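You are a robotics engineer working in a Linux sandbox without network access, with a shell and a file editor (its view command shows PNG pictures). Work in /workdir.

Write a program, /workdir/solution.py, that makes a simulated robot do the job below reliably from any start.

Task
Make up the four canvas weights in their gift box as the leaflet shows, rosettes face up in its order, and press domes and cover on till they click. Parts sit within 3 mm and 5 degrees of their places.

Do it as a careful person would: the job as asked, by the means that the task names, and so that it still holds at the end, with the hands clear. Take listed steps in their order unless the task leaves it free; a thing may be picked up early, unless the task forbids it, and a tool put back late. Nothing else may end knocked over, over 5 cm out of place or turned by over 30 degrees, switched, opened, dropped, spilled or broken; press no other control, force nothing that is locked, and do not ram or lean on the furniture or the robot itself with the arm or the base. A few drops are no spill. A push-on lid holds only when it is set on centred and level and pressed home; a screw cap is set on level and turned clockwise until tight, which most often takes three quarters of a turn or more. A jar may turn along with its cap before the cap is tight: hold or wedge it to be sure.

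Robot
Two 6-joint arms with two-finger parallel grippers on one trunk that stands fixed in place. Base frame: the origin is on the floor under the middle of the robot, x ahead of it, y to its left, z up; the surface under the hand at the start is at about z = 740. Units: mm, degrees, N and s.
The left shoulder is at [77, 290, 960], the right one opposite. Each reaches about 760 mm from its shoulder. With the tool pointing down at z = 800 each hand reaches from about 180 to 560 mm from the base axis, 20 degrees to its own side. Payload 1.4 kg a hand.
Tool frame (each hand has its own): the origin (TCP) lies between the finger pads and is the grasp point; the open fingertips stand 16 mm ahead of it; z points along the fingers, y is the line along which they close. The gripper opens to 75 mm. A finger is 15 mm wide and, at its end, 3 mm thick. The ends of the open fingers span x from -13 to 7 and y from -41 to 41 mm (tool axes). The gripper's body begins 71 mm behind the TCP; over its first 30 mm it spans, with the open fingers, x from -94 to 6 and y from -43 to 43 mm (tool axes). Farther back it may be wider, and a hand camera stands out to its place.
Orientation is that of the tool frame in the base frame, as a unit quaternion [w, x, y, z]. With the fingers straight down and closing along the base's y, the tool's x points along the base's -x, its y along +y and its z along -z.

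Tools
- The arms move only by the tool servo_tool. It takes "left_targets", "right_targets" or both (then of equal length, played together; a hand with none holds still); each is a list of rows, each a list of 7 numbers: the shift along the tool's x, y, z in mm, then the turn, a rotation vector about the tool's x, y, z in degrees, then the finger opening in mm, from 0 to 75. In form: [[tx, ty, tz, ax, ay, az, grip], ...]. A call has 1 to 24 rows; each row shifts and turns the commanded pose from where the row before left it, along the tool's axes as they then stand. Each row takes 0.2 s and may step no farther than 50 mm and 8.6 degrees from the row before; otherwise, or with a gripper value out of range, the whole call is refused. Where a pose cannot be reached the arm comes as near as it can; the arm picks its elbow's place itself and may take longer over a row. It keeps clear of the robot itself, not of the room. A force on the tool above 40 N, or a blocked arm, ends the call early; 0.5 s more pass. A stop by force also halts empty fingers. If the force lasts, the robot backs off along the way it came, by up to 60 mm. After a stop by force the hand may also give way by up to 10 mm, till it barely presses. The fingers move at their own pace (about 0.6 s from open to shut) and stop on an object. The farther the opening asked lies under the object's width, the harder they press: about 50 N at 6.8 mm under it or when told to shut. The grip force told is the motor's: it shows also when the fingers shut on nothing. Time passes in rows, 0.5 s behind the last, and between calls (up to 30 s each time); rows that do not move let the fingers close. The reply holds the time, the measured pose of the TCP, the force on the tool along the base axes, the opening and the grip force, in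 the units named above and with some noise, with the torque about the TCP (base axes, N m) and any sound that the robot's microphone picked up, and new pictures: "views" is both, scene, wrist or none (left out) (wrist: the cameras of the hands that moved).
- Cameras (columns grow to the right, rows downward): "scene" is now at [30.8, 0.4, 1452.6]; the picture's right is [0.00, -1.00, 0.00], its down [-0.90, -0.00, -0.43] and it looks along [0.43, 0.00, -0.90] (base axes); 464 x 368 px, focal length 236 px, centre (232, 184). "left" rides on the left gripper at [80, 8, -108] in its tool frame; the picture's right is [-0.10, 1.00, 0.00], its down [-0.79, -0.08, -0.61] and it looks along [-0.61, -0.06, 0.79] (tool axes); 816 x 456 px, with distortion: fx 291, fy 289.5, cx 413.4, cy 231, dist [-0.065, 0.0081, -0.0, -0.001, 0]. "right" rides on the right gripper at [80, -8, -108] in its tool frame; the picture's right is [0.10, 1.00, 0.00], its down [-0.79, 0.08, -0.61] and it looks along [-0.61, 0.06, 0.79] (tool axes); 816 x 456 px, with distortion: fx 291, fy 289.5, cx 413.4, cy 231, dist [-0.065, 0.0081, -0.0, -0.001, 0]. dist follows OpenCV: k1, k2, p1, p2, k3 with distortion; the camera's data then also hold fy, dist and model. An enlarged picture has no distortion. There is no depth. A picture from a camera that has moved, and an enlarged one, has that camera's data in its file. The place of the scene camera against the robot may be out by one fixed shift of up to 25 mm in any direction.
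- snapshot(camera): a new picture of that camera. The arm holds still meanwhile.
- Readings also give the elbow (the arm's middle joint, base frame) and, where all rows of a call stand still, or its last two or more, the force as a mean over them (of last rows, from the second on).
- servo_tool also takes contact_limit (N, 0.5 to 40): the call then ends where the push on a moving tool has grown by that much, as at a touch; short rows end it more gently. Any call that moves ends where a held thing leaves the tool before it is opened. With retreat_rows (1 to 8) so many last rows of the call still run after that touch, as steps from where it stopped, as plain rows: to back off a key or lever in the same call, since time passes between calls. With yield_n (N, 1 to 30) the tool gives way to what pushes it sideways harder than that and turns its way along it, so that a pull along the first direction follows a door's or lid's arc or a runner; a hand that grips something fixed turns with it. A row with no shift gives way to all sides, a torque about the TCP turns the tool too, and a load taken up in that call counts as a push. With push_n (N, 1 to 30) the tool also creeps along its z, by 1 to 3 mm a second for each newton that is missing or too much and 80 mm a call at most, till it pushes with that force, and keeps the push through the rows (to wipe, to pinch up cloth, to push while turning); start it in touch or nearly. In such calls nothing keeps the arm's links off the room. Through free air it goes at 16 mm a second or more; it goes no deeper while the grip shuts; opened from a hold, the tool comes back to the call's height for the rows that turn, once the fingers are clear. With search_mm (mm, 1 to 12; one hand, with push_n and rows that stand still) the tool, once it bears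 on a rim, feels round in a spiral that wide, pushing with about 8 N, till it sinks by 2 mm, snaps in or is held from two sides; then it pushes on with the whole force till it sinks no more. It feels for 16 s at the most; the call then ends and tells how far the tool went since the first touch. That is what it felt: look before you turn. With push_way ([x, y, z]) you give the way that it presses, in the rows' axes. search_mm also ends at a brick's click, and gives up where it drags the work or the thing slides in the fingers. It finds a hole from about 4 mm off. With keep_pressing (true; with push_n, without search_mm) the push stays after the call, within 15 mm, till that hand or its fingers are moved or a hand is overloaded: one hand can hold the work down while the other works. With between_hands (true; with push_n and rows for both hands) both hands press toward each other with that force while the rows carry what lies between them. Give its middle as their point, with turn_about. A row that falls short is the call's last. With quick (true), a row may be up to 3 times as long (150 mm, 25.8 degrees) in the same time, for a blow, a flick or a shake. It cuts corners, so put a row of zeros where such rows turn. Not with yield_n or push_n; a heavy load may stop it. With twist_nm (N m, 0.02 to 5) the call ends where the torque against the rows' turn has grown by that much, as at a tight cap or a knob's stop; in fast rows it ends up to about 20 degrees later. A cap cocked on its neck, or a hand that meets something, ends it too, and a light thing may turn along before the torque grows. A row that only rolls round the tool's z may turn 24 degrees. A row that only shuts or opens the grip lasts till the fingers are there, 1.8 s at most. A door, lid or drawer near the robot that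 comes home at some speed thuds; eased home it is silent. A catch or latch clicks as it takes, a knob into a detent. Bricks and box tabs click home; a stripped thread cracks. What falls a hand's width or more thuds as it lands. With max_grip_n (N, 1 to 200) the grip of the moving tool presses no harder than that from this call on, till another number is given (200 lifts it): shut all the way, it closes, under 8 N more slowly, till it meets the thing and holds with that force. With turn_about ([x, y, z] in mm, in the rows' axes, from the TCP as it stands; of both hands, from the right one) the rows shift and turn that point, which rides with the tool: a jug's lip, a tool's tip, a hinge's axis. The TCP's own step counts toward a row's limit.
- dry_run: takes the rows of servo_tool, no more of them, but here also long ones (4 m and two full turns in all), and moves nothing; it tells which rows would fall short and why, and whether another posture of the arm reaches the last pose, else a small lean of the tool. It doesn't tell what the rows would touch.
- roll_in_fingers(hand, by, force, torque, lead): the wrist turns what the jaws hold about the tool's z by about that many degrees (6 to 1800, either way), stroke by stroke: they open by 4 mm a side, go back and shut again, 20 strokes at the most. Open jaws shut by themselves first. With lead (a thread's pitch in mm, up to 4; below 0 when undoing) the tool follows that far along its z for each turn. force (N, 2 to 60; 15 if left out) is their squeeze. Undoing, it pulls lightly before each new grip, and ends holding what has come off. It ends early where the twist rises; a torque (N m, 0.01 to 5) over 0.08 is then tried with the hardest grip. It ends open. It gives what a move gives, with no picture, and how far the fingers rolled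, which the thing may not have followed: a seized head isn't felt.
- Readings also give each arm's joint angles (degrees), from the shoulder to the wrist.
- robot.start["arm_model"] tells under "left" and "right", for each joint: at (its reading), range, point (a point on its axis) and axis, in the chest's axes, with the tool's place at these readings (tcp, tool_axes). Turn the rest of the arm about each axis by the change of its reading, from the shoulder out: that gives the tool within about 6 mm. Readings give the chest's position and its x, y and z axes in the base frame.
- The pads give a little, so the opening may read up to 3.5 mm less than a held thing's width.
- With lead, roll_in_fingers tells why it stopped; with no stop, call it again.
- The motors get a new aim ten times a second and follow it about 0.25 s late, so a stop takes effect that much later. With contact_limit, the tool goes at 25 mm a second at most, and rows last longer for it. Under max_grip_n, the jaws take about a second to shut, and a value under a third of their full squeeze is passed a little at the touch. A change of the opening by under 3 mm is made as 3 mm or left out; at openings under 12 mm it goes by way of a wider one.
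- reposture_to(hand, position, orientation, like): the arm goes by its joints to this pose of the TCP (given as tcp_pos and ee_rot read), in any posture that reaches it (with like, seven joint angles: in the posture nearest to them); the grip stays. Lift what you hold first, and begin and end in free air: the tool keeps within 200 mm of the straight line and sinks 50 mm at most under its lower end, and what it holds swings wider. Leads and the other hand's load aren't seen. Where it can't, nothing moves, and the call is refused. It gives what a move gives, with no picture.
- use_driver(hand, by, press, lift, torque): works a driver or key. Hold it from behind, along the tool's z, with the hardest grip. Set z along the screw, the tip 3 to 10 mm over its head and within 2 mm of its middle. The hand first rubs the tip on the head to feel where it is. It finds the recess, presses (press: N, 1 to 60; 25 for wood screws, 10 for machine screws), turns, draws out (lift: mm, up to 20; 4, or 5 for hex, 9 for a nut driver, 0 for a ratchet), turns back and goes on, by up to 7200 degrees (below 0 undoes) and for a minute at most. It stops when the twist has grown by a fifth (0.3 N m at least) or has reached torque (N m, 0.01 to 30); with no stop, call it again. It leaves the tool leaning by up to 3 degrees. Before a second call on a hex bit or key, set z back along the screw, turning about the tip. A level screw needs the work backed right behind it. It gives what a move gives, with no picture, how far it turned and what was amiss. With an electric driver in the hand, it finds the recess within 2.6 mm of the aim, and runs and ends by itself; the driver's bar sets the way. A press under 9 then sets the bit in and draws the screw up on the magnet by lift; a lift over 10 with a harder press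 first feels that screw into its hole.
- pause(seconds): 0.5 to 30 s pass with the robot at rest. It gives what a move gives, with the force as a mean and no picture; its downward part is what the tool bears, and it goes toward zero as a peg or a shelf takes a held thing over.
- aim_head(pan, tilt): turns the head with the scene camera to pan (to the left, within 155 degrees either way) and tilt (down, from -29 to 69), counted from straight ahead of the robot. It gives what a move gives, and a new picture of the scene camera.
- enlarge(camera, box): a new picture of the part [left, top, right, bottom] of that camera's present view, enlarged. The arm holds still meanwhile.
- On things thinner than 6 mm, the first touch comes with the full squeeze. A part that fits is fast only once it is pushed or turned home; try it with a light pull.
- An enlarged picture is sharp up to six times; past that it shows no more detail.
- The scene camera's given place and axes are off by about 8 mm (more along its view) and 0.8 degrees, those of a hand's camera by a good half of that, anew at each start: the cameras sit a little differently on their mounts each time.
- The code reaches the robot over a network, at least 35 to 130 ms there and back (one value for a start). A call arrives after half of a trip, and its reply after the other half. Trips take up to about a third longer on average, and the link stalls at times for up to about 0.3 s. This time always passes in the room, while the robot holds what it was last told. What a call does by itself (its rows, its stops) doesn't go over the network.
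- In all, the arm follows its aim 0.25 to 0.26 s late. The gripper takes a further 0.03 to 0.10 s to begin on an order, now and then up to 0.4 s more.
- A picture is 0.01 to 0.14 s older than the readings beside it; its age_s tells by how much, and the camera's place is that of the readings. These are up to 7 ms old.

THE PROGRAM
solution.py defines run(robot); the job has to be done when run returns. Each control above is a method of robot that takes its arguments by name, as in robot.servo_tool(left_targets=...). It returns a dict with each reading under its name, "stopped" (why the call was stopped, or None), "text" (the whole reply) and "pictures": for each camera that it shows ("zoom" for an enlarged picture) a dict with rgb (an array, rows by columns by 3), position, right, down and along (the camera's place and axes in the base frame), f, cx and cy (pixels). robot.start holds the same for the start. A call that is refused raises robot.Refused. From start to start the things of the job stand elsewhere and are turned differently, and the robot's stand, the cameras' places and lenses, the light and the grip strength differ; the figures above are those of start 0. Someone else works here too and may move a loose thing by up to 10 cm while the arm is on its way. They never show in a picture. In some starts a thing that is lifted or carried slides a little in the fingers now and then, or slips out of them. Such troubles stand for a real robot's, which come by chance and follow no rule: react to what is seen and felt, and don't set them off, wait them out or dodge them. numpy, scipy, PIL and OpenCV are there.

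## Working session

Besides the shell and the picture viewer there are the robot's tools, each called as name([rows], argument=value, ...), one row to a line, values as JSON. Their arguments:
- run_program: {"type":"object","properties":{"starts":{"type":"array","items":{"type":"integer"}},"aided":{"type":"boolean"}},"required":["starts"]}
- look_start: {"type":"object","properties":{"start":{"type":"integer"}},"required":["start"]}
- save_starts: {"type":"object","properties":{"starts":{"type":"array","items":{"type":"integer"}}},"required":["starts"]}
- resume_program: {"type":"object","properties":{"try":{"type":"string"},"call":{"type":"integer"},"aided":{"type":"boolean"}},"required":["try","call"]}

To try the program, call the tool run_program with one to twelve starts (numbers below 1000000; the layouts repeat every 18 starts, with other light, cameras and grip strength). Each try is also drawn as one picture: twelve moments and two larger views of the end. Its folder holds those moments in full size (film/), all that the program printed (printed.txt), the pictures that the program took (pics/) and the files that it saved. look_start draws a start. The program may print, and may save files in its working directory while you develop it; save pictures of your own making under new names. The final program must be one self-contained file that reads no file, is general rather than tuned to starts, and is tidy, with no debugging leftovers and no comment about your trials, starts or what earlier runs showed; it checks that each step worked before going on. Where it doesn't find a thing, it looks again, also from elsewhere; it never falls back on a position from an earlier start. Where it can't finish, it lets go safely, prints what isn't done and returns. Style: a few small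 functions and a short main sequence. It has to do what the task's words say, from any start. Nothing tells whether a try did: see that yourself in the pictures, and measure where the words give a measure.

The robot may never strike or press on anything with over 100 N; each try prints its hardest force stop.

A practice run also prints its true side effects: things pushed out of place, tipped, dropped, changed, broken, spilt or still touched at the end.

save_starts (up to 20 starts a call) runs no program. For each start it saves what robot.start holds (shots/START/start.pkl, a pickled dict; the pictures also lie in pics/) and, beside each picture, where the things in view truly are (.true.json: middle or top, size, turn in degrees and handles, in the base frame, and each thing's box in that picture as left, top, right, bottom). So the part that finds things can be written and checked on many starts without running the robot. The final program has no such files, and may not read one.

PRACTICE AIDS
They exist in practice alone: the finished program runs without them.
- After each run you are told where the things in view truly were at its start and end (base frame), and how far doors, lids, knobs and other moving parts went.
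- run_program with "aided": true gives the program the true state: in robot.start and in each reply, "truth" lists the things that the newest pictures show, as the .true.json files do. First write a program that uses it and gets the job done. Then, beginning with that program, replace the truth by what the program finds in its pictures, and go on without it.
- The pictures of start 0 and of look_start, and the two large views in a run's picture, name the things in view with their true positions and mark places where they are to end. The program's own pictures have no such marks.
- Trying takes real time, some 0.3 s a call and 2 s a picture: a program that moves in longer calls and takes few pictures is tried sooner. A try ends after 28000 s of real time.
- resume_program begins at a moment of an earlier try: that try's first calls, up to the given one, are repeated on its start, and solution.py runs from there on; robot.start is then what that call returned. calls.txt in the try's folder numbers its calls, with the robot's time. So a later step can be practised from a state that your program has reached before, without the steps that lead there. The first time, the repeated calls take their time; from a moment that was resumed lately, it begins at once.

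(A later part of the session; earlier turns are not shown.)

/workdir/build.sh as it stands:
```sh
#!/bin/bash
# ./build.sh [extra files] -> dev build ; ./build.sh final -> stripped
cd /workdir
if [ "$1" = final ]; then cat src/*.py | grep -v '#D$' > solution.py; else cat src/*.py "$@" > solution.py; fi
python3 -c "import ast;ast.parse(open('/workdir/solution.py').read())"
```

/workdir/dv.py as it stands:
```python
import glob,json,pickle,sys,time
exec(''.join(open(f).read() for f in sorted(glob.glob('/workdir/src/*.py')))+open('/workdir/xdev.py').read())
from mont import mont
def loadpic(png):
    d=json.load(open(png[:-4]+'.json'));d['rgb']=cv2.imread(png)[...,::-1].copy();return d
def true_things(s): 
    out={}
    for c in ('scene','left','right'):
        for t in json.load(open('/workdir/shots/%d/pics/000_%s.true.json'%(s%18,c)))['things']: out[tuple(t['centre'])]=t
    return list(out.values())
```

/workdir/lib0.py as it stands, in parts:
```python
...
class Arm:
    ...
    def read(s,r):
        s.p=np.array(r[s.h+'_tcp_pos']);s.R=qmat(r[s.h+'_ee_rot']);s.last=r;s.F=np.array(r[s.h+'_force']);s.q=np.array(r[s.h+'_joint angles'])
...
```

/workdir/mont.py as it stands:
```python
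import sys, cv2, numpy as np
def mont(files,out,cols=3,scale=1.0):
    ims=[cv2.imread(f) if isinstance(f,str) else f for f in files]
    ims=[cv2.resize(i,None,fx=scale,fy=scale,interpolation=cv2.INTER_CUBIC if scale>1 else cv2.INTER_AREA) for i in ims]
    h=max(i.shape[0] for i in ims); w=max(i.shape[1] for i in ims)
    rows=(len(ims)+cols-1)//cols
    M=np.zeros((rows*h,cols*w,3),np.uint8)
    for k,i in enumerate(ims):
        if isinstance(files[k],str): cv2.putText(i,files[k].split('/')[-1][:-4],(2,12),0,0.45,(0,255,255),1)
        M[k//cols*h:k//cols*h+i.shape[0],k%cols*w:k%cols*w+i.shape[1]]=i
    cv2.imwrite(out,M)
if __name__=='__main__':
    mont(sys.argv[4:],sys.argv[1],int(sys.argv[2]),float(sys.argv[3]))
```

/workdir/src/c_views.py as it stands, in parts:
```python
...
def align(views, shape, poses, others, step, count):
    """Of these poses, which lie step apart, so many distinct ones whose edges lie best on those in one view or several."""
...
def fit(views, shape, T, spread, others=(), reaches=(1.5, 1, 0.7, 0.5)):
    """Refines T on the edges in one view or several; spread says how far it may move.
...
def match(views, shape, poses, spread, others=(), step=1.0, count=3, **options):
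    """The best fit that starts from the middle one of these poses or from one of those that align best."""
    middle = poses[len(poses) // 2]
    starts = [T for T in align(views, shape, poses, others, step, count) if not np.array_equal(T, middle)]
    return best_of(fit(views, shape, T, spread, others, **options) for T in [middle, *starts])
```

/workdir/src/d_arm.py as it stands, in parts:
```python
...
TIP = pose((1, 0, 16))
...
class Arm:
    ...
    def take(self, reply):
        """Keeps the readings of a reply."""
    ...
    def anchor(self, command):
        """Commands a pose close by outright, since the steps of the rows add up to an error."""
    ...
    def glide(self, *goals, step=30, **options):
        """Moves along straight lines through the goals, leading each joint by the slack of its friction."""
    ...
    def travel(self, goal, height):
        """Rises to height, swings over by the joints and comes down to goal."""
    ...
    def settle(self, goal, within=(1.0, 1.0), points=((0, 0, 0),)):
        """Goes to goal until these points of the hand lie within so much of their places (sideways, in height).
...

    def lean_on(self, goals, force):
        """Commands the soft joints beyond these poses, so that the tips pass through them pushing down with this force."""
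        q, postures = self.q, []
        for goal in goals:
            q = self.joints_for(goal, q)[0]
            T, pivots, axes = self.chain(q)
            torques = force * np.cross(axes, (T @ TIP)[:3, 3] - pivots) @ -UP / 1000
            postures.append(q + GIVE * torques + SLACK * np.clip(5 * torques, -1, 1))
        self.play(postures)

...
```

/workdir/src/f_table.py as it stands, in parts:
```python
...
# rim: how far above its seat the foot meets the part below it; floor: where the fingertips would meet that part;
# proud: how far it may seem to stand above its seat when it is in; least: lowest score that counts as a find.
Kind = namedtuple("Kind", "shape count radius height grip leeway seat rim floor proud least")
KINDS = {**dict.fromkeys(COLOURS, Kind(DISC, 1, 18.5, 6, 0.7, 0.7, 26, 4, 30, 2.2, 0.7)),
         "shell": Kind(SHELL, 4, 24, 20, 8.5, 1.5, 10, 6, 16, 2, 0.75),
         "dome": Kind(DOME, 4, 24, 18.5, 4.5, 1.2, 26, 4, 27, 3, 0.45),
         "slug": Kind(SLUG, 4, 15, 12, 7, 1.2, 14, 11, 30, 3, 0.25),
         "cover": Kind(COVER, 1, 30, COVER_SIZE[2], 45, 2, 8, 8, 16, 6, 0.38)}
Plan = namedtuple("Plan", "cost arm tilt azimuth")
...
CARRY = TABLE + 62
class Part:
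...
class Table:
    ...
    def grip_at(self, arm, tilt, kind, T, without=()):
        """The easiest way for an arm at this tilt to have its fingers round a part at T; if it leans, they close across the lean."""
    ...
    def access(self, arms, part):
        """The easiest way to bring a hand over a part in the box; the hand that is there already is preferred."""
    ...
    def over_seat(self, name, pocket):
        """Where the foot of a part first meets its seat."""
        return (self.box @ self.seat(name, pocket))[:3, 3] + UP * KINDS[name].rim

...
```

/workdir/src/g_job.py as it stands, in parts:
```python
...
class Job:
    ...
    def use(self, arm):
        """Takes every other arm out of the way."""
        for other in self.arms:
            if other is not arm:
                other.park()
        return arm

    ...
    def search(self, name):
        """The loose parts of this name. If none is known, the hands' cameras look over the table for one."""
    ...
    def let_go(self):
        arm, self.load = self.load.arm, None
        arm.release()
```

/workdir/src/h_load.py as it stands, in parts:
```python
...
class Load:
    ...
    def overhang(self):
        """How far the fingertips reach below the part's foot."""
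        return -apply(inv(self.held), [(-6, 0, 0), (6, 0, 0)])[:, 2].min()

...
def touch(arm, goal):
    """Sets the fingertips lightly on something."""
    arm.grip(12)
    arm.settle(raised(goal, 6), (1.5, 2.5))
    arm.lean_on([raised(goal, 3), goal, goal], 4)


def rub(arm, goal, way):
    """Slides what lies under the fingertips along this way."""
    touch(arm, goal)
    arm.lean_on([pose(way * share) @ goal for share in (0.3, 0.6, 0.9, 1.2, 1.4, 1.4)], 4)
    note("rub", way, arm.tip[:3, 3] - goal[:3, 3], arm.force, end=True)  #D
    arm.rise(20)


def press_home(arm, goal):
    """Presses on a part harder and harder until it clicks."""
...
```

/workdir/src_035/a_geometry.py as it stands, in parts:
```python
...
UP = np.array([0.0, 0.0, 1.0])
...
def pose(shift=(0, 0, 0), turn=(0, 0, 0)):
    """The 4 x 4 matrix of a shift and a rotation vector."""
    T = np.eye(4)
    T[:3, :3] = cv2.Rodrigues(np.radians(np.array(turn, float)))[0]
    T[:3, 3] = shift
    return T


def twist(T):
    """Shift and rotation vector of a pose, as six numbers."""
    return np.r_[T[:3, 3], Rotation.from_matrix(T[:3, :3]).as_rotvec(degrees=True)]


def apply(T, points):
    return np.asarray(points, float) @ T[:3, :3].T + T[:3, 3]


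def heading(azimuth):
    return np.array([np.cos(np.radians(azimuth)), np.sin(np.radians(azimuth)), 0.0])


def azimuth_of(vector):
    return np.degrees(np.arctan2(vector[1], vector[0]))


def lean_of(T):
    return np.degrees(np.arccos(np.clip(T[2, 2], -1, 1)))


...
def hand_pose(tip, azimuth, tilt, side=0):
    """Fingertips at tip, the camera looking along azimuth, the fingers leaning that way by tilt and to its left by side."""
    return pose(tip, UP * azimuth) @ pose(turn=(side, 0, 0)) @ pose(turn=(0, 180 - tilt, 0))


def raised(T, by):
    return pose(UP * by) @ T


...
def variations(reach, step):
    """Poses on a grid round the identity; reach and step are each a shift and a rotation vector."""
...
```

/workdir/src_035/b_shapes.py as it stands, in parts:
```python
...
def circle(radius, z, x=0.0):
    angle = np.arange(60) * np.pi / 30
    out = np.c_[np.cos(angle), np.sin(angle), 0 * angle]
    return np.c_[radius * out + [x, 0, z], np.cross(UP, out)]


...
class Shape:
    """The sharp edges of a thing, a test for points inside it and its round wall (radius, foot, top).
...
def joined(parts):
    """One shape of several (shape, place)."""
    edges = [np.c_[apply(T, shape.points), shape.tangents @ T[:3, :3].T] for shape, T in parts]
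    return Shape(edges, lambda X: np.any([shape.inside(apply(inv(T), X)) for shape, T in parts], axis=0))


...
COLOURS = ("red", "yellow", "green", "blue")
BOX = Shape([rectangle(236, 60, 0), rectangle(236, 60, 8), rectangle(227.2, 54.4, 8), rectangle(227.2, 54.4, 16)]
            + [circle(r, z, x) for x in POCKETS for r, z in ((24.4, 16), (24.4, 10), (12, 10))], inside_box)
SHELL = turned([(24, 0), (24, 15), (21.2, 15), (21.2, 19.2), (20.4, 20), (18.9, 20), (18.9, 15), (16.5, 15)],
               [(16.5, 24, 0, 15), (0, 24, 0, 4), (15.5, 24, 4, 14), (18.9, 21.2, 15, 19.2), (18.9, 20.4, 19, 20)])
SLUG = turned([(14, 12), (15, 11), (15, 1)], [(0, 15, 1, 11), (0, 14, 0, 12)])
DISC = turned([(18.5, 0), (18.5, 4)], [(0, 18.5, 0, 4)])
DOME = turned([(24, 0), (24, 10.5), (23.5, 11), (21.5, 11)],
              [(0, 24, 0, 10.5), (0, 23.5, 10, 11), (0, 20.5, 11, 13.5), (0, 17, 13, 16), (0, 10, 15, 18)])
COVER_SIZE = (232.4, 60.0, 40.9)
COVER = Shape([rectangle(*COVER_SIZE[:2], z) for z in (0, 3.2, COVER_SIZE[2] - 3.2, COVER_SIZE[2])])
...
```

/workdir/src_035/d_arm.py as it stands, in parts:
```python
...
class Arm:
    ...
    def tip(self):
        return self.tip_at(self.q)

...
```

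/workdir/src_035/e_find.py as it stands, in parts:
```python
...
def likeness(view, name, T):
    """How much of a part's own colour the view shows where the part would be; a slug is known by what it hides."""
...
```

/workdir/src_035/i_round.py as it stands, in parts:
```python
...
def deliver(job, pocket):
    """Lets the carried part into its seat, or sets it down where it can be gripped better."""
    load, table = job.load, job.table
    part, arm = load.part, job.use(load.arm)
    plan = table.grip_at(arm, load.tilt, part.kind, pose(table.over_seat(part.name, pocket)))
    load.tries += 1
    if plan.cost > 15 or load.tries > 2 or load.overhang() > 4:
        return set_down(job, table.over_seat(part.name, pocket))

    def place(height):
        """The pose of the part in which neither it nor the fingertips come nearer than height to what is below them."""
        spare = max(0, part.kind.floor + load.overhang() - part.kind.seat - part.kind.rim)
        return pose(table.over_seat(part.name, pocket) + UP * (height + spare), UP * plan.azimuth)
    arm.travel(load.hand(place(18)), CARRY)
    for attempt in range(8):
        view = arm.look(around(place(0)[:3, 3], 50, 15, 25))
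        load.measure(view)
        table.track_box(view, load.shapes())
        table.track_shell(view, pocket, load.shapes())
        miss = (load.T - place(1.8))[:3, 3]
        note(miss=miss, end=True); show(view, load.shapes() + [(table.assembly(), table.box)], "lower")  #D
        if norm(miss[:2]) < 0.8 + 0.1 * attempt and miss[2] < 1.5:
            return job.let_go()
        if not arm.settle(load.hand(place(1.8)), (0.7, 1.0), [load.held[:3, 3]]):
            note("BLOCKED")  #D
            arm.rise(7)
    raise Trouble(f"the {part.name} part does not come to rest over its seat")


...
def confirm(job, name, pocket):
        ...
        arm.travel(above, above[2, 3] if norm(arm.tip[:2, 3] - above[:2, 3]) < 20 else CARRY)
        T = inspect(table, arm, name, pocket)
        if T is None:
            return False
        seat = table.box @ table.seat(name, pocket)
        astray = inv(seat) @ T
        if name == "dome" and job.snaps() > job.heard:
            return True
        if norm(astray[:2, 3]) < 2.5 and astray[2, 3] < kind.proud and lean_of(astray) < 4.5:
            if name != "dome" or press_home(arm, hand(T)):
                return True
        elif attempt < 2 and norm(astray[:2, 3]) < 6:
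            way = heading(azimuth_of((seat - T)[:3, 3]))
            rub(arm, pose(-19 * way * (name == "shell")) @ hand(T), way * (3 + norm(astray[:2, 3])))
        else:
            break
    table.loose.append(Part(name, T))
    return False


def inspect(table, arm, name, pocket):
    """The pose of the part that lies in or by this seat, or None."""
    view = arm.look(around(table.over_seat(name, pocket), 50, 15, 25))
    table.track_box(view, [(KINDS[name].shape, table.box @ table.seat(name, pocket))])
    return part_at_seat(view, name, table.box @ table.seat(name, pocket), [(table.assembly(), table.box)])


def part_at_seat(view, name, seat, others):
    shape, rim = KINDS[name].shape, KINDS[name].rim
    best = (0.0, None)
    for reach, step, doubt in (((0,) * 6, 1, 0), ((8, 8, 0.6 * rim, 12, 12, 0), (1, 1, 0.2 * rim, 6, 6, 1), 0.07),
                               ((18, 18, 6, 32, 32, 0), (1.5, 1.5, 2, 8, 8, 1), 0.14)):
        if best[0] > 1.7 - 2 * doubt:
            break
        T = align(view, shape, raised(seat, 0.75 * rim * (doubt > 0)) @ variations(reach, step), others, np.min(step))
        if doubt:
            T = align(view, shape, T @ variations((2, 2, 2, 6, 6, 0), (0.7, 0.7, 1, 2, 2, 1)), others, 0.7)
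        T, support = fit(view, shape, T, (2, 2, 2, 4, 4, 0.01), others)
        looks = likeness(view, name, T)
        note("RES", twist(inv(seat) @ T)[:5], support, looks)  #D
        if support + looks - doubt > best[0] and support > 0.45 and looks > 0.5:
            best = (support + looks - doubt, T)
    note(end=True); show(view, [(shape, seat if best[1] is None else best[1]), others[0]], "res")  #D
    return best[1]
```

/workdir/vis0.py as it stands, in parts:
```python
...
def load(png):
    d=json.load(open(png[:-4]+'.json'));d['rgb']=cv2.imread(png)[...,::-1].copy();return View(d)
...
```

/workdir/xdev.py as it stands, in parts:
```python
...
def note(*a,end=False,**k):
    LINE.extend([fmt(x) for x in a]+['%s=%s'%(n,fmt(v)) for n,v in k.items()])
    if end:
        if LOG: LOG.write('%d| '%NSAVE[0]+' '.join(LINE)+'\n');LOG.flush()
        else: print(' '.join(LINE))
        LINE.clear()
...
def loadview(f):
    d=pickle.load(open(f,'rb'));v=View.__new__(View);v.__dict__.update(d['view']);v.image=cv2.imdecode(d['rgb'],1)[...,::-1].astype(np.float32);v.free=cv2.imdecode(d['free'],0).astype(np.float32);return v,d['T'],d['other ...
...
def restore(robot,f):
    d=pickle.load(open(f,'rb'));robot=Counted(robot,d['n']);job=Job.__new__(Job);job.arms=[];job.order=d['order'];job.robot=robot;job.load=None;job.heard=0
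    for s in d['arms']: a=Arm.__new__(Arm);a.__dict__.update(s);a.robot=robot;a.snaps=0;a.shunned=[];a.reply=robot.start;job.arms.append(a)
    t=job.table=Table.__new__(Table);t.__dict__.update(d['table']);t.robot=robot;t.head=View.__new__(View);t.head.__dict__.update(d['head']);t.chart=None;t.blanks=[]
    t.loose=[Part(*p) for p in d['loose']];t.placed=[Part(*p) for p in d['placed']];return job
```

```bash
cd /workdir && python3 - <<'EOF'
def sub(f,a,b,n=1):
    s=open('src/'+f).read();assert s.count(a)>=1,(f,a);assert n==0 or s.count(a)==n,(f,a,s.count(a));open('src/'+f,'w').write(s.replace(a,b))
sub('b_shapes.py','''DISC = turned''','''SLUG_FACE = Shape([circle(14, 12)])
DISC = turned''')
sub('i_round.py','''    shape, rim = KINDS[name].shape, KINDS[name].rim
    best = (0.0, None)
    for reach, step, doubt in (((0,) * 6, 1, 0), ((8, 8, 0.6 * rim, 12, 12, 0), (1, 1, 0.2 * rim, 6, 6, 1), 0.07),
                               ((18, 18, 6, 32, 32, 0), (1.5, 1.5, 2, 8, 8, 1), 0.14)):
        if best[0] > 1.7 - 2 * doubt:
            break
        T = align(view, shape, raised(seat, 0.75 * rim * (doubt > 0)) @ variations(reach, step), others, np.min(step))
        if doubt:
            T = align(view, shape, T @ variations((2, 2, 2, 6, 6, 0), (0.7, 0.7, 1, 2, 2, 1)), others, 0.7)
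        T, support = fit(view, shape, T, (2, 2, 2, 4, 4, 0.01), others)
''','''    """The pose of a part of this name that the view shows in the seat, else on its rim, else near it; or None."""
    shape, rim = SLUG_FACE if name == "slug" else KINDS[name].shape, KINDS[name].rim
    best = (0.0, None)
    for height, reach, step, doubt, enough in ((0, (1, 1, 0, 0, 0, 0), 1, 0, 2),
                                               (0.75, (8, 8, 0.6 * rim, 18, 18, 0), (1, 1, 0.2 * rim, 6, 6, 1), 0.07, 1.75),
                                               (0.75, (18, 18, 6, 32, 32, 0), (1.5, 1.5, 2, 8, 8, 1), 0.14, 1.45)):
        if best[0] > enough:
            break
        poses = raised(seat, height * rim) @ variations(reach, step)
        T, support = match(view, shape, poses, (2, 2, 2, 4, 4, 0.01), others, np.min(step), 6 if height else 1)
''')
EOF
cat > m_pas.py <<'EOF'
from dv import *
import re,io,contextlib
want=sys.argv[1]
for d in sorted(sum([glob.glob('runs/%s*'%a) for a in sys.argv[2:]],[])):
    name=None;placed=[];cur=None;res=[]
    for l in open(d+'/log.txt'):
        m=re.search(r'== (\w+) (-?\d+)',l)
        if m:
            if cur and cur!=(m[1],int(m[2])): placed.append(cur)
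            name=m[1];pk=int(m[2]);cur=(name,pk)
        r=re.findall(r'RES \[([^\]]*)\] ([\d.]+) ([\d.]+)',l)
        n=int(l.split('|')[0])+1;f=d+'/v%03d_res.pkl'%n
        if r and name and (name==want or want=='disc' and name in COLOURS) and float(r[0][2])>.5 and glob.glob(f) and not('36' in d and n>73):
            v,T,_=loadview(f);B=T[1];K=KINDS[name]
            shape=joined([(BOX,np.eye(4))]+[(KINDS[a].shape,pose((x,0,KINDS[a].seat))) for a,x in placed])
            B,sb=match(v,shape,B@variations((4,4,3,0,0,1),1),(3,3,2,.4,.4,1),[(K.shape,B@pose((pk,0,K.seat)))],count=2)
            seat=B@pose((pk,0,K.seat));t=time.time()
            with contextlib.redirect_stdout(io.StringIO()) as o: T=part_at_seat(v,name,seat,[(shape,B)])
            a=None if T is None else inv(seat)@T
            ok=a is not None and norm(a[:2,3])<2.5 and a[2,3]<K.proud and lean_of(a)<4.5
            res.append('%d:%s'%(n,'ok' if ok else 'None' if a is None else str(twist(a)[:5].round(0).astype(int))))
    print(d[5:],' '.join(res),flush=True)
EOF
(timeout 500 python3 m_pas.py slug 033_ 035_ > /tmp/p1.txt &  timeout 500 python3 m_pas.py disc 033_ 035_ > /tmp/p2.txt & timeout 500 python3 m_pas.py dome 033_ 035_ > /tmp/p3.txt & timeout 500 python3 m_pas.py shell 033_ 035_ > /tmp/p4.txt; wait); for i in 1 2 3 4; do grep ':' /tmp/p$i.txt | cut -c1-250; echo; done; nproc
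```

```text
033_start37 40:ok 47:[  0  -1   5 -12 -11] 48:ok 54:[-5  1 13 18 -1] 55:[-6  1 13 17  1] 56:ok 62:ok
033_start41 43:[ 3  0 11 17  0] 44:ok 50:[  1  -1   6 -14   3] 51:ok 57:ok 62:[-2  0  6 -3 18] 63:ok
033_start48 42:[  1   0   5  -1 -17] 43:ok 50:ok 55:ok 61:ok
033_start51 45:ok 51:ok 57:[ 0  0  2 -3  3] 63:ok
035_start36 47:ok 53:ok 61:[-1  0  7 -6 17] 67:[  0  -1   8 -17  15] 68:[  0  -1   9 -17  15] 69:[  0  -1   9 -17  15] 72:[  6  -3  13 -17  -2] 73:[  5  -3  13 -16   0]
035_start40 38:ok 45:ok 51:ok 59:ok
035_start42 40:ok 45:ok 53:ok 58:ok
035_start43 43:ok 49:ok 55:ok 61:ok
035_start45 39:ok 46:ok 52:ok 57:ok

033_start37 69:ok 75:ok 82:ok 88:ok
033_start41 71:ok 77:ok 83:ok 90:ok
033_start48 67:ok 72:ok 80:[-1  0  2  0 -1] 81:ok 82:ok 88:ok
033_start51 71:ok 78:ok 79:ok 85:ok 90:ok
035_start42 63:ok 69:ok 75:ok 82:ok
035_start43 67:ok 74:ok 80:ok 87:ok
035_start45 63:ok 68:ok 75:ok 82:ok

033_start37 93:ok 101:ok 107:ok 112:ok
033_start41 96:ok 102:ok 111:ok 116:ok
033_start48 94:ok 100:ok 106:ok 112:ok
033_start51 98:ok 103:ok 108:ok 115:ok
035_start42 88:ok 93:ok 99:ok 105:ok
035_start43 96:ok 104:ok 114:ok 122:ok
035_start45 88:ok 94:ok 101:ok 110:ok

033_start37 14:ok 20:ok 27:ok 33:ok
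033_start41 19:ok 24:ok 31:ok 37:ok
033_start48 17:ok 24:ok 29:ok 37:ok
033_start51 20:ok 27:ok 33:ok 39:ok
035_start36 20:ok 28:ok 34:ok 41:ok
035_start38 18:ok 25:ok 30:ok 37:ok
035_start40 15:ok 21:ok 27:ok 32:ok
035_start42 18:ok 23:ok 28:ok 34:ok
035_start43 18:ok 24:ok 31:ok 37:ok
035_start44 15:ok 32:ok 39:ok
035_start45 16:ok 22:ok 28:ok 34:ok

2
```

```bash
cd /workdir && cat > exp24.py <<'EOF'
CK='/workdir/runs/035_start36/ck0257_shells.pkl'
def run(robot):
    job=restore(robot,CK);table=job.table;arm=job.arms[0];arm.take(robot.start);arm.anchor(arm.read)
    job.arms[1].take(robot.start)
    r=robot.enlarge(camera='left',box=[300,100,500,300]);print([k for k in r if k!='text'])
    table.loose=[p for p in table.loose if p.name!='slug']
    for x in (-84,-28): table.placed.append(Part('slug',table.seat('slug',x)))
    for pocket in (84,28):
        plan=table.access(job.arms,Part('slug',pose(table.over_seat('slug',pocket))));arm=job.use(plan.arm)
        for attempt in range(3):
            arm.opening=75
            def hand(p): return hand_pose(p,plan.azimuth,plan.tilt)
            seat=table.box@table.seat('slug',pocket);A=hand(apply(seat,UP*36));arm.travel(A,A[2,3])
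            T=inspect(table,arm,'slug',pocket);seat=table.box@table.seat('slug',pocket)
            if T is None or lean_of(inv(seat)@T)<9: break
            goal=hand(apply(seat,UP*17)-(5+2*attempt)*heading(azimuth_of(T[:3,2])))
            touch(arm,goal);note('touch',arm.tip[:3,3]-goal[:3,3],arm.force)
            for f in (6,9,12,15,18,22):
                arm.lean_on([goal]*3,f);note(f,arm.tip[:3,3]-goal[:3,3],arm.force[2])
                if (arm.tip-goal)[2,3]<-4: break
            note(end=True);arm.lean_on([goal]*2,2);arm.glide(raised(goal,25),step=8)
EOF
./build.sh xdev.py exp24.py
```

```text
(no output)
```

resume_program(try="035_start36", call=419)

```text
start 36: the program crashed; ended at 509 s after 4 calls; force stops 0; side effects: none; picture: runs/036_start36/film.png
truly, at the start (base frame, mm): gift box base middle [373.0, 23.0, 748.0], turned -92.0 degrees; weight shell middle [211.0, 226.0, 750.0], turned 2.0 degrees; steel slug middle [407.0, 199.0, 746.0], turned 107.0 degrees; rosette disc middle [455.0, -213.0, 757.0], turned -72.0 degrees; weight shell middle [229.0, 306.0, 750.0], turned 127.0 degrees; steel slug middle [230.0, 160.0, 746.0], turned -166.0 degrees; rosette disc middle [367.0, -167.0, 757.0], turned -72.0 degrees; weight shell middle [316.0, 301.0, 750.0], turned 116.0 degrees; steel slug middle [393.0, 264.0, 746.0], turned -174.0 degrees; rosette disc middle [433.0, -146.0, 757.0], turned -72.0 degrees; weight shell middle [228.0, 75.0, 750.0], turned 47.0 degrees; steel slug middle [316.0, 227.0, 746.0], turned -72.0 degrees; rosette disc middle [388.0, -234.0, 757.0], turned -72.0 degrees; gold-rimmed dome middle [251.0, -40.0, 749.0], turned 109.0 degrees; gold-rimmed dome middle [274.0, -165.0, 749.0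], turned 102.0 degrees; gold-rimmed dome middle [394.0, -345.0, 749.0], turned -34.0 degrees
truly, at the end (base frame, mm): gift box base middle [372.0, 23.0, 748.0], turned -92.0 degrees; weight shell middle [371.0, -5.0, 760.0], turned 89.0 degrees; steel slug middle [371.0, -5.0, 760.0], turned 65.0 degrees; rosette disc middle [455.0, -213.0, 757.0], turned -72.0 degrees; weight shell middle [375.0, 107.0, 760.0], turned 60.0 degrees; steel slug middle [369.0, -61.0, 760.0], turned 126.0 degrees; rosette disc middle [367.0, -167.0, 757.0], turned -72.0 degrees; weight shell middle [373.0, 51.0, 760.0], turned 45.0 degrees; steel slug middle [375.0, 107.0, 765.0], turned 148.0 degrees; rosette disc middle [433.0, -146.0, 757.0], turned -72.0 degrees; weight shell middle [370.0, -61.0, 760.0], turned -9.0 degrees; steel slug middle [373.0, 51.0, 765.0], turned -112.0 degrees; rosette disc middle [388.0, -234.0, 757.0], turned -72.0 degrees; gold-rimmed dome middle [251.0, -40.0, 749.0], turned 109.0 degrees; gold-rimmed dome middle [274.0, -165.0, 749.0], turned 102.0 degrees; gold-rimmed dome middle [394.0, -345.0, 749.0], turned -34.0 degrees
['stopped', '2.21 times; it has an f, cx and cy of its own', 'pictures']
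Traceback (most recent call last):
  File "solution.py", line 1668, in run
    T=inspect(table,arm,'slug',pocket);seat=table.box@table.seat('slug',pocket)
  File "solution.py", line 1376, in inspect
    view = arm.look(around(table.over_seat(name, pocket), 50, 15, 25))
  File "solution.py", line 570, in look
    box = View(self.lens, self.correction @ self.read @ inv(self.first_read)).frame(points)
                                                            ^^^^^^^^^^^^^^^
AttributeError: 'Arm' object has no attribute 'first_read'
```

```bash
cd /workdir && python3 - <<'EOF'
s=open('xdev.py').read()
s=s.replace("a.reply=robot.start;job.arms.append(a)","a.reply=robot.start;a.first_read=s['first_read'] if 'first_read' in s else inv(s['lens_to_tool']);job.arms.append(a)")
open('xdev.py','w').write(s)
EOF
./build.sh xdev.py exp24.py; grep -c first_read solution.py
```

```text
4
```

resume_program(try="035_start36", call=419)

```text
start 36: the program ran to its end; ended at 586 s after 72 calls; force stops 0; side effects: none; picture: runs/037_start36/film.png
truly, at the start (base frame, mm): gift box base middle [373.0, 23.0, 748.0], turned -92.0 degrees; weight shell middle [211.0, 226.0, 750.0], turned 2.0 degrees; steel slug middle [407.0, 199.0, 746.0], turned 107.0 degrees; rosette disc middle [455.0, -213.0, 757.0], turned -72.0 degrees; weight shell middle [229.0, 306.0, 750.0], turned 127.0 degrees; steel slug middle [230.0, 160.0, 746.0], turned -166.0 degrees; rosette disc middle [367.0, -167.0, 757.0], turned -72.0 degrees; weight shell middle [316.0, 301.0, 750.0], turned 116.0 degrees; steel slug middle [393.0, 264.0, 746.0], turned -174.0 degrees; rosette disc middle [433.0, -146.0, 757.0], turned -72.0 degrees; weight shell middle [228.0, 75.0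, 750.0], turned 47.0 degrees; steel slug middle [316.0, 227.0, 746.0], turned -72.0 degrees; rosette disc middle [388.0, -234.0, 757.0], turned -72.0 degrees; gold-rimmed dome middle [251.0, -40.0, 749.0], turned 109.0 degrees; gold-rimmed dome middle [274.0, -165.0, 749.0], turned 102.0 degrees; gold-rimmed dome middle [394.0, -345.0, 749.0], turned -34.0 degrees
truly, at the end (base frame, mm): gift box base middle [372.0, 24.0, 748.0], turned -92.0 degrees; weight shell middle [371.0, -4.0, 760.0], turned 90.0 degrees; steel slug middle [370.0, -4.0, 760.0], turned 65.0 degrees; rosette disc middle [455.0, -213.0, 757.0], turned -72.0 degrees; weight shell middle [374.0, 108.0, 760.0], turned 62.0 degrees; steel slug middle [369.0, -61.0, 760.0], turned 126.0 degrees; rosette disc middle [367.0, -167.0, 757.0], turned -72.0 degrees; weight shell middle [372.0, 52.0, 760.0], turned 45.0 degrees; steel slug middle [374.0, 108.0, 765.0], turned 147.0 degrees; rosette disc middle [433.0, -146.0, 757.0], turned -72.0 degrees; weight shell middle [370.0, -60.0, 760.0], turned -9.0 degrees; steel slug middle [372.0, 53.0, 760.0], turned -112.0 degrees; rosette disc middle [388.0, -234.0, 757.0], turned -72.0 degrees; gold-rimmed dome middle [251.0, -40.0, 749.0], turned 109.0 degrees; gold-rimmed dome middle [274.0, -165.0, 749.0], turned 102.0 degrees; gold-rimmed dome middle [394.0, -345.0, 749.0], turned -34.0 degrees
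['stopped', '2.21 times; it has an f, cx and cy of its own', 'pictures']
```

```bash
cd /workdir && cat runs/037_start36/log.txt | cut -c1-420; grep -E "g12 " runs/037_start36/trace.txt | head -14 | cut -c1-120
```

```text
0| crept=0.34 box=0.78 moved=[-0.3 0.5 1.2] RES [0.8 0.5 -0.5 -1.1 1.5] 0.48 1.00 RES [0.0 -1.0 8.4 -17.3 15.3] 1.00 1.00
1| touch [0.8 0.3 4.3] [-2.4 1.0 7.2] 6 [0.9 0.3 3.9] 10.00 9 [0.8 0.3 3.0] 12.30 12 [0.9 0.2 2.3] 15.90 15 [0.7 0.5 1.9] 19.50 18 [0.7 0.6 1.5] 22.70 22 [0.0 1.1 0.6] 25.00
1| crept=0.45 box=0.79 moved=[0.1 -0.5 0.5] RES [1.2 0.6 -0.1 -0.3 0.8] 0.53 1.00 RES [0.2 -1.1 8.3 -16.6 14.7] 1.00 1.00
2| touch [-0.3 -0.2 3.5] [-1.8 -0.1 8.4] 6 [-0.3 -0.3 3.2] 11.50 9 [-0.6 0.1 2.6] 13.80 12 [-1.0 0.2 1.9] 17.10 15 [-1.4 -0.1 1.4] 19.00 18 [-1.1 0.4 0.9] 22.60 22 [-2.7 1.3 -0.5] 27.10
2| crept=0.55 box=0.79 moved=[-0.0 0.6 -0.1] RES [1.2 0.6 -0.1 -0.2 0.8] 0.53 1.00 RES [0.3 -0.4 7.9 -12.5 13.4] 1.00 1.00
3| touch [-1.2 0.5 3.2] [-1.6 0.1 7.8] 6 [-1.4 0.3 2.9] 11.30 9 [-1.2 0.3 2.5] 13.20 12 [-1.1 0.5 2.0] 16.20 15 [-1.6 0.9 1.5] 19.30 18 [-1.8 0.9 1.1] 22.70 22 [-2.0 1.5 0.4] 26.50
3| crept=0.40 box=0.76 moved=[-0.9 -0.7 -0.4] RES [0.3 -0.1 -0.2 -0.6 1.3] 0.60 1.00 RES [-0.6 -0.7 6.6 -8.9 14.3] 0.95 1.00
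4| touch [-0.8 0.6 1.2] [1.4 -1.6 9.4] 6 [-0.9 0.7 0.8] 11.20 9 [-1.2 0.5 -0.1] 13.00 12 [-1.0 1.0 -0.6] 16.40 15 [-2.8 2.7 -8.2] 15.50
4| crept=0.47 box=0.79 moved=[2.0 1.2 0.2] RES [0.8 0.4 0.2 0.3 0.1] 1.00 1.00
263 v1 l rows1 g12 [374.2, 103.5, 805.5] F[0.5, -0.1, -0.9] w12.0 gf0 q[32.1, 38.7, 0.0, 93.2, 46.7, 87.1, -12.0] 
264 v1 l rows2 g12 [375.2, 100.6, 795.5] F[-2.4, 1.4, 1.1] w12.0 gf0 q[32.4, 40.2, 0.0, 93.2, 45.1, 87.0, -12.0] 
265 v1 l rows2 g12 [378.3, 97.9, 792.5] F[-1.3, 1.1, 1.0] w12.0 gf0 q[32.5, 40.5, 0.0, 93.2, 43.8, 87.1, -12.3] 
266 v1 l rows2 g12 [379.1, 98.1, 792.1] F[1.2, -0.5, 1.9] w12.0 gf0 q[32.5, 40.5, 0.0, 93.3, 43.6, 87.1, -12.5] 
267 v1 l rows2 g12 [377.8, 99.0, 792.1] F[-0.1, 0.9, 1.3] w12.0 gf0 q[32.6, 40.5, 0.0, 93.3, 44.0, 87.3, -12.5] 
268 v1 l rows2 g12 [376.3, 101.3, 791.9] F[0.8, -0.6, 0.4] w12.0 gf0 q[32.6, 40.5, 0.0, 93.4, 44.4, 87.7, -12.5] 
269 v1 l rows3 g12 [376.9, 101.5, 790.4] F[-2.4, 1.0, 7.2] w12.0 gf0 q[32.4, 40.7, 0.0, 93.5, 44.0, 87.4, -12.5] 
270 v1 l rows3 g12 [377.0, 101.5, 790.0] F[1.3, -0.5, 10.0] w12.0 gf0 q[32.4, 40.8, 0.0, 93.6, 43.9, 87.4, -12.5] 
271 v1 l rows3 g12 [376.9, 101.5, 789.1] F[0.0, 1.2, 12.3] w11.6 gf0 q[32.4, 40.9, 0.0, 93.6, 43.8, 87.4, -12.5] 
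272 v1 l rows3 g12 [377.0, 101.4, 788.4] F[-0.7, -0.1, 15.9] w12.0 gf0 q[32.4, 41.0, 0.0, 93.6, 43.8, 87.4, -12.5] 
273 v1 l rows3 g12 [376.9, 101.7, 787.9] F[-0.1, 0.1, 19.5] w12.0 gf0 q[32.3, 41.1, 0.0, 93.4, 43.9, 87.4, -12.5] 
274 v1 l rows3 g12 [376.9, 101.8, 787.5] F[0.6, -0.4, 22.7] w12.0 gf0 q[32.3, 41.3, 0.0, 93.3, 44.0, 87.4, -12.5] 
275 v1 l rows3 g12 [376.3, 102.2, 786.6] F[0.4, -0.8, 25.0] w12.0 gf0 q[32.3, 41.5, 0.0, 93.2, 44.2, 87.4, -12.5] 
276 v1 l rows3 g12 [377.0, 101.2, 790.1] F[-0.3, -0.8, 8.2] w12.0 gf0 q[32.4, 41.1, 0.0, 93.0, 44.5, 87.4, -12.4] 
```

```bash
cd /workdir && python3 - <<'EOF'
def sub(f,a,b,n=1):
    s=open('src/'+f).read();assert s.count(a)>=1,(f,a);assert n==0 or s.count(a)==n,(f,a,s.count(a));open('src/'+f,'w').write(s.replace(a,b))
sub('d_arm.py','''    def lean_on(self, goals, force):
        """Commands the soft joints beyond these poses, so that the tips pass through them pushing down with this force."""
''','''    def lean_on(self, goals, force, aside=0):
        """Commands the soft joints beyond these poses, so that the tips pass through them pushing down with force and
        sideways with the vector aside."""
''')
sub('d_arm.py','''            torques = force * np.cross(axes, (T @ TIP)[:3, 3] - pivots) @ -UP / 1000
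''','''            torques = np.cross(axes, (T @ TIP)[:3, 3] - pivots) @ (aside - force * UP) / 1000
''')
EOF
cat > exp24.py <<'EOF'
CK='/workdir/runs/035_start36/ck0257_shells.pkl'
def run(robot):
    job=restore(robot,CK);table=job.table;arm=job.arms[0];arm.take(robot.start);arm.anchor(arm.read)
    job.arms[1].take(robot.start)
    table.loose=[p for p in table.loose if p.name!='slug']
    for x in (-84,-28): table.placed.append(Part('slug',table.seat('slug',x)))
    for pocket in (84,28):
        plan=table.access(job.arms,Part('slug',pose(table.over_seat('slug',pocket))));arm=job.use(plan.arm)
        for attempt in range(4):
            arm.opening=75
            def hand(p): return hand_pose(p,plan.azimuth,plan.tilt)
            seat=table.box@table.seat('slug',pocket);A=hand(apply(seat,UP*36));arm.travel(A,A[2,3])
            T=inspect(table,arm,'slug',pocket);seat=table.box@table.seat('slug',pocket)
            if T is None or lean_of(inv(seat)@T)<9 or attempt==3: break
            out=-heading(azimuth_of(T[:3,2]))
            goal=hand(apply(seat,UP*19)+6*out)
            touch(arm,goal);note('touch',arm.tip[:3,3]-goal[:3,3],arm.force,out*10)
            top=(3,4.5,6)[attempt]
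            for a in (0,top/2,top,top/2,0):
                arm.lean_on([goal]*2,6,a*out);d=arm.tip[:3,3]-goal[:3,3];note('a',a,np.array([d@out,d[2]]),np.array([-arm.force@out,arm.force[2]]))
                if d[2]<-4: break
            note(end=True);arm.lean_on([goal]*2,2);arm.glide(raised(goal,25),step=8)
EOF
./build.sh xdev.py exp24.py
```

```text
(no output)
```

resume_program(try="035_start36", call=419)

```text
start 36: the program ran to its end; ended at 586 s after 72 calls; force stops 0; side effects: none; picture: runs/038_start36/film.png
truly, at the start (base frame, mm): gift box base middle [373.0, 23.0, 748.0], turned -92.0 degrees; weight shell middle [211.0, 226.0, 750.0], turned 2.0 degrees; steel slug middle [407.0, 199.0, 746.0], turned 107.0 degrees; rosette disc middle [455.0, -213.0, 757.0], turned -72.0 degrees; weight shell middle [229.0, 306.0, 750.0], turned 127.0 degrees; steel slug middle [230.0, 160.0, 746.0], turned -166.0 degrees; rosette disc middle [367.0, -167.0, 757.0], turned -72.0 degrees; weight shell middle [316.0, 301.0, 750.0], turned 116.0 degrees; steel slug middle [393.0, 264.0, 746.0], turned -174.0 degrees; rosette disc middle [433.0, -146.0, 757.0], turned -72.0 degrees; weight shell middle [228.0, 75.0, 750.0], turned 47.0 degrees; steel slug middle [316.0, 227.0, 746.0], turned -72.0 degrees; rosette disc middle [388.0, -234.0, 757.0], turned -72.0 degrees; gold-rimmed dome middle [251.0, -40.0, 749.0], turned 109.0 degrees; gold-rimmed dome middle [274.0, -165.0, 749.0], turned 102.0 degrees; gold-rimmed dome middle [394.0, -345.0, 749.0], turned -34.0 degrees
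truly, at the end (base frame, mm): gift box base middle [364.0, 31.0, 748.0], turned -88.0 degrees; weight shell middle [364.0, 3.0, 760.0], turned 93.0 degrees; steel slug middle [364.0, 3.0, 760.0], turned 68.0 degrees; rosette disc middle [455.0, -213.0, 757.0], turned -72.0 degrees; weight shell middle [361.0, 116.0, 760.0], turned 65.0 degrees; steel slug middle [366.0, -53.0, 760.0], turned 130.0 degrees; rosette disc middle [367.0, -167.0, 757.0], turned -72.0 degrees; weight shell middle [362.0, 59.0, 760.0], turned 49.0 degrees; steel slug middle [361.0, 116.0, 765.0], turned 152.0 degrees; rosette disc middle [433.0, -146.0, 757.0], turned -72.0 degrees; weight shell middle [367.0, -53.0, 760.0], turned -5.0 degrees; steel slug middle [362.0, 60.0, 760.0], turned -108.0 degrees; rosette disc middle [388.0, -234.0, 757.0], turned -72.0 degrees; gold-rimmed dome middle [251.0, -40.0, 749.0], turned 109.0 degrees; gold-rimmed dome middle [274.0, -165.0, 749.0], turned 102.0 degrees; gold-rimmed dome middle [394.0, -345.0, 749.0], turned -34.0 degrees
```

```bash
cd /workdir && cat runs/038_start36/log.txt | cut -c1-420
```

```text
0| crept=0.38 box=0.79 moved=[-0.4 0.4 1.1] RES [0.8 0.5 -0.5 -1.1 1.6] 0.48 1.00 RES [0.2 -1.0 8.5 -17.2 15.3] 1.00 1.00
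1| touch [0.0 1.5 2.4] [-1.2 0.0 6.2] [7.1 -7.1 -0.0] a 0 [-1.2 1.9] [-0.4 9.8] a 1.50 [-0.5 1.8] [2.6 8.8] a 3 [0.9 2.1] [3.0 7.0] a 1.50 [0.7 1.7] [0.6 8.8] a 0 [-0.1 1.7] [-1.1 10.8]
1| crept=0.53 box=0.80 moved=[0.3 -0.3 0.1] RES [1.1 0.5 -0.1 -0.0 0.7] 0.55 1.00 RES [-0.2 -1.7 8.3 -17.7 16.3] 0.85 1.00
2| touch [-1.8 1.6 0.7] [-0.9 -0.5 5.9] [7.1 -7.0 -0.0] a 0 [-2.5 0.4] [0.4 9.3] a 2.25 [-1.0 0.4] [1.5 9.2] a 4.50 [-0.1 1.1] [4.9 6.9] a 2.25 [-0.6 0.8] [-0.2 9.9] a 0 [-1.9 0.4] [-3.2 9.9]
2| crept=0.40 box=0.78 moved=[0.1 0.2 -0.2] RES [1.1 0.6 -0.0 -0.0 0.8] 0.58 1.00 RES [-0.4 -1.8 7.4 -17.2 15.6] 0.92 1.00
3| touch [-1.7 0.5 0.6] [-0.3 1.4 5.7] [7.2 -6.9 -0.0] a 0 [-1.7 0.1] [-0.9 8.1] a 3.00 [-0.2 0.4] [2.5 7.0] a 6 [34.6 -1.6] [2.4 1.6] a 3.00 [22.8 -10.3] [-1.6 1.3]
3| crept=0.32 box=0.78 moved=[-8.1 8.6 0.1] RES [1.0 0.9 -0.0 -0.3 0.4] 0.48 1.00 RES [-0.8 -1.8 7.4 -18.8 16.5] 1.00 1.00
4| crept=0.13 box=0.73 moved=[-1.4 -1.2 0.1] RES [0.3 0.1 -0.3 -0.5 1.2] 0.58 1.00 RES [-0.5 0.5 7.0 -3.8 14.9] 1.00 1.00
5| touch [-0.5 1.9 -0.6] [0.3 0.3 8.1] [2.7 -9.6 -0.0] a 0 [-2.2 -1.0] [-1.4 10.1] a 1.50 [-0.5 -1.0] [-0.4 9.7] a 3 [0.5 -0.8] [1.3 9.4] a 1.50 [0.3 -0.8] [-1.0 9.9] a 0 [-5.3 -7.9] [0.5 4.5]
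5| crept=0.77 box=0.74 moved=[1.8 0.6 0.5] RES [0.0 0.9 -0.0 0.1 -0.2] 1.00 1.00
```

```bash
cd /workdir && python3 - <<'EOF'
def sub(f,a,b,n=1):
    s=open('src/'+f).read();assert s.count(a)>=1,(f,a);assert n==0 or s.count(a)==n,(f,a,s.count(a));open('src/'+f,'w').write(s.replace(a,b))
sub('d_arm.py','''    def lean_on(self, goals, force, aside=0):
        """Commands the soft joints beyond these poses, so that the tips pass through them pushing down with force and
        sideways with the vector aside."""
''','''    def lean_on(self, goals, force):
        """Commands the soft joints beyond these poses, so that the tips pass through them pushing down with this force."""
''')
sub('d_arm.py','''            torques = np.cross(axes, (T @ TIP)[:3, 3] - pivots) @ (aside - force * UP) / 1000
''','''            torques = force * np.cross(axes, (T @ TIP)[:3, 3] - pivots) @ -UP / 1000
''')
sub('f_table.py','''# proud: how far it may seem to stand above its seat when it is in; least: lowest score that counts as a find.
Kind = namedtuple("Kind", "shape count radius height grip leeway seat rim floor proud least")
KINDS = {**dict.fromkeys(COLOURS, Kind(DISC, 1, 18.5, 6, 0.7, 0.7, 26, 4, 30, 2.2, 0.7)),
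         "shell": Kind(SHELL, 4, 24, 20, 8.5, 1.5, 10, 6, 16, 2, 0.75),
         "dome": Kind(DOME, 4, 24, 18.5, 4.5, 1.2, 26, 4, 27, 3, 0.45),
         "slug": Kind(SLUG, 4, 15, 12, 7, 1.2, 14, 11, 30, 3, 0.25),
         "cover": Kind(COVER, 1, 30, COVER_SIZE[2], 45, 2, 8, 8, 16, 6, 0.38)}''','''# drop: height above that rim at which it is let go; proud, lean: how far it may seem to stand up and lean when it is in;
# least: lowest score that counts as a find.
Kind = namedtuple("Kind", "shape count radius height grip leeway seat rim floor drop proud lean least")
KINDS = {**dict.fromkeys(COLOURS, Kind(DISC, 1, 18.5, 6, 0.7, 0.7, 26, 4, 30, 1.8, 2.2, 4.5, 0.7)),
         "shell": Kind(SHELL, 4, 24, 20, 8.5, 1.5, 10, 6, 16, 1.8, 2, 4.5, 0.75),
         "dome": Kind(DOME, 4, 24, 18.5, 4.5, 1.2, 26, 4, 27, 1.8, 3, 4.5, 0.45),
         "slug": Kind(SLUG, 4, 15, 12, 8.2, 0.9, 14, 11, 30, -3, 4, 9, 0.25),
         "cover": Kind(COVER, 1, 30, COVER_SIZE[2], 45, 2, 8, 8, 16, 1, 6, 4.5, 0.38)}''')
sub('i_round.py','''        """The pose of the part in which neither it nor the fingertips come nearer than height to what is below them."""
        spare = max(0, part.kind.floor + load.overhang() - part.kind.seat - part.kind.rim)
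        return pose(table.over_seat(part.name, pocket) + UP * (height + spare), UP * plan.azimuth)
    arm.travel(load.hand(place(18)), CARRY)
    for attempt in range(8):
''','''        """The pose of the part at this height over the rim of its seat, or as low as the fingertips allow."""
        lowest = kind.floor + 1 + load.overhang() - kind.seat - kind.rim
        return pose(table.over_seat(part.name, pocket) + UP * max(height, lowest), UP * plan.azimuth)
    arm.travel(load.hand(place(18)), CARRY)
    for attempt in range(9):
''')
sub('i_round.py','''    part, arm = load.part, job.use(load.arm)
    plan = table.grip_at(arm, load.tilt, part.kind, pose(''','''    part, kind, arm = load.part, load.part.kind, job.use(load.arm)
    plan = table.grip_at(arm, load.tilt, kind, pose(''')
sub('i_round.py','''        miss = (load.T - place(1.8))[:3, 3]
''','''        miss = (load.T - place(kind.drop))[:3, 3]
''')
sub('i_round.py','''        if norm(miss[:2]) < 0.8 + 0.1 * attempt and miss[2] < 1.5:
            return job.let_go()
        if not arm.settle(load.hand(place(1.8)), (0.7, 1.0), [load.held[:3, 3]]):
''','''        if norm(miss[:2]) < 0.8 + 0.1 * attempt and miss[2] < 0.6 + 0.2 * attempt:
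            return job.let_go()
        centred = norm(miss[:2]) < 2 and miss[2] < 7
        if not arm.settle(load.hand(place(kind.drop if centred else 1.8)), (0.7, 0.8), [load.held[:3, 3]]):
''')
sub('i_round.py','''        if norm(astray[:2, 3]) < 2.5 and astray[2, 3] < kind.proud and lean_of(astray) < 4.5:
            if name != "dome" or press_home(arm, hand(T)):
                return True
        elif attempt < 2 and norm(astray[:2, 3]) < 6:
            way = heading(azimuth_of((seat - T)[:3, 3]))
            rub(arm, pose(-19 * way * (name == "shell")) @ hand(T), way * (3 + norm(astray[:2, 3])))
        else:
            break
''','''        way = heading(azimuth_of((seat - T)[:3, 3]))
        if norm(astray[:2, 3]) < 2.5 and astray[2, 3] < kind.proud and lean_of(astray) < kind.lean:
            if name != "dome" or press_home(arm, hand(T)):
                return True
        elif attempt == 2 or norm(astray[:2, 3]) > 6:
            break
        elif name == "slug" and attempt == 1:
            press_home(arm, pose(-7 * way) @ hand(T, 1))
        else:
            rub(arm, pose(-19 * way * (name == "shell")) @ hand(T), way * (3 + norm(astray[:2, 3])))
''')
s=open('src/i_round.py').read()
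i=s.index('def part_at_seat');j=s.index('        looks = likeness(view, name, T)\n        note("RES"')
s=s[:i]+'''def part_at_seat(view, name, seat, others):
    """The pose of a part of this name that the view shows in the seat, else caught on its rim, else near it; or None."""
    shape, rim, spread = KINDS[name].shape, KINDS[name].rim, (2, 2, 2, 4, 4, 0.01)
    above = raised(seat, 0.75 * rim)
    caught = above @ variations((8, 8, 0.6 * rim, 12, 12, 0), (1, 1, 0.2 * rim, 6, 6, 1))
    if name == "slug":
        shape, spread = SLUG_FACE, (0.7, 0.7, 0.5, 3, 3, 0.01)
        caught = np.array([seat @ pose(11 * UP, 19 * heading(azimuth)) @ pose(-6 * UP) for azimuth in range(0, 360, 5)])
    best = (0.0, None)
    for poses, step, doubt, enough in ((seat @ variations((1, 1, 0, 0, 0, 0), 1), 1, 0, 2), (caught, 1, 0.07, 1.75),
                                       (above @ variations((18, 18, 6, 32, 32, 0), (1.5, 1.5, 2, 8, 8, 1)), 1.5, 0.14, 1.45)):
        if best[0] > enough:
            break
        T, support = match(view, shape, poses, spread, others, step, 6 if doubt else 1)
'''+s[j:]
open('src/i_round.py','w').write(s)
EOF
sed -i 's/lean_of(a)<4.5/lean_of(a)<K.lean/' m_pas.py; timeout 500 python3 m_pas.py slug 033_ 035_start36 | cut -c1-250; ./build.sh xdev.py
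```

```text
033_start37 40:ok 47:[  1  -1   5 -12 -12] 48:ok 54:[ 1  1  5 18 -8] 55:[ 1  2  5 18 -7] 56:ok 62:ok
033_start41 43:[-1  2  5 16 10] 44:ok 50:[  0  -2   5 -18   3] 51:ok 57:ok 62:[-2 -1  5 -5 18] 63:ok
033_start48 42:[  2   0   5   0 -19] 43:ok 50:ok 55:ok 61:ok
033_start51 45:ok 51:ok 57:ok 63:ok
035_start36 47:ok 53:ok 61:[-2 -1  5 -8 18] 67:[ -1  -1   5 -12  17] 68:[ -1  -1   5 -13  16] 69:[ -1  -1   5 -13  16] 72:[  0  -2   5 -17  -2] 73:[  0  -2   5 -17   0]
```

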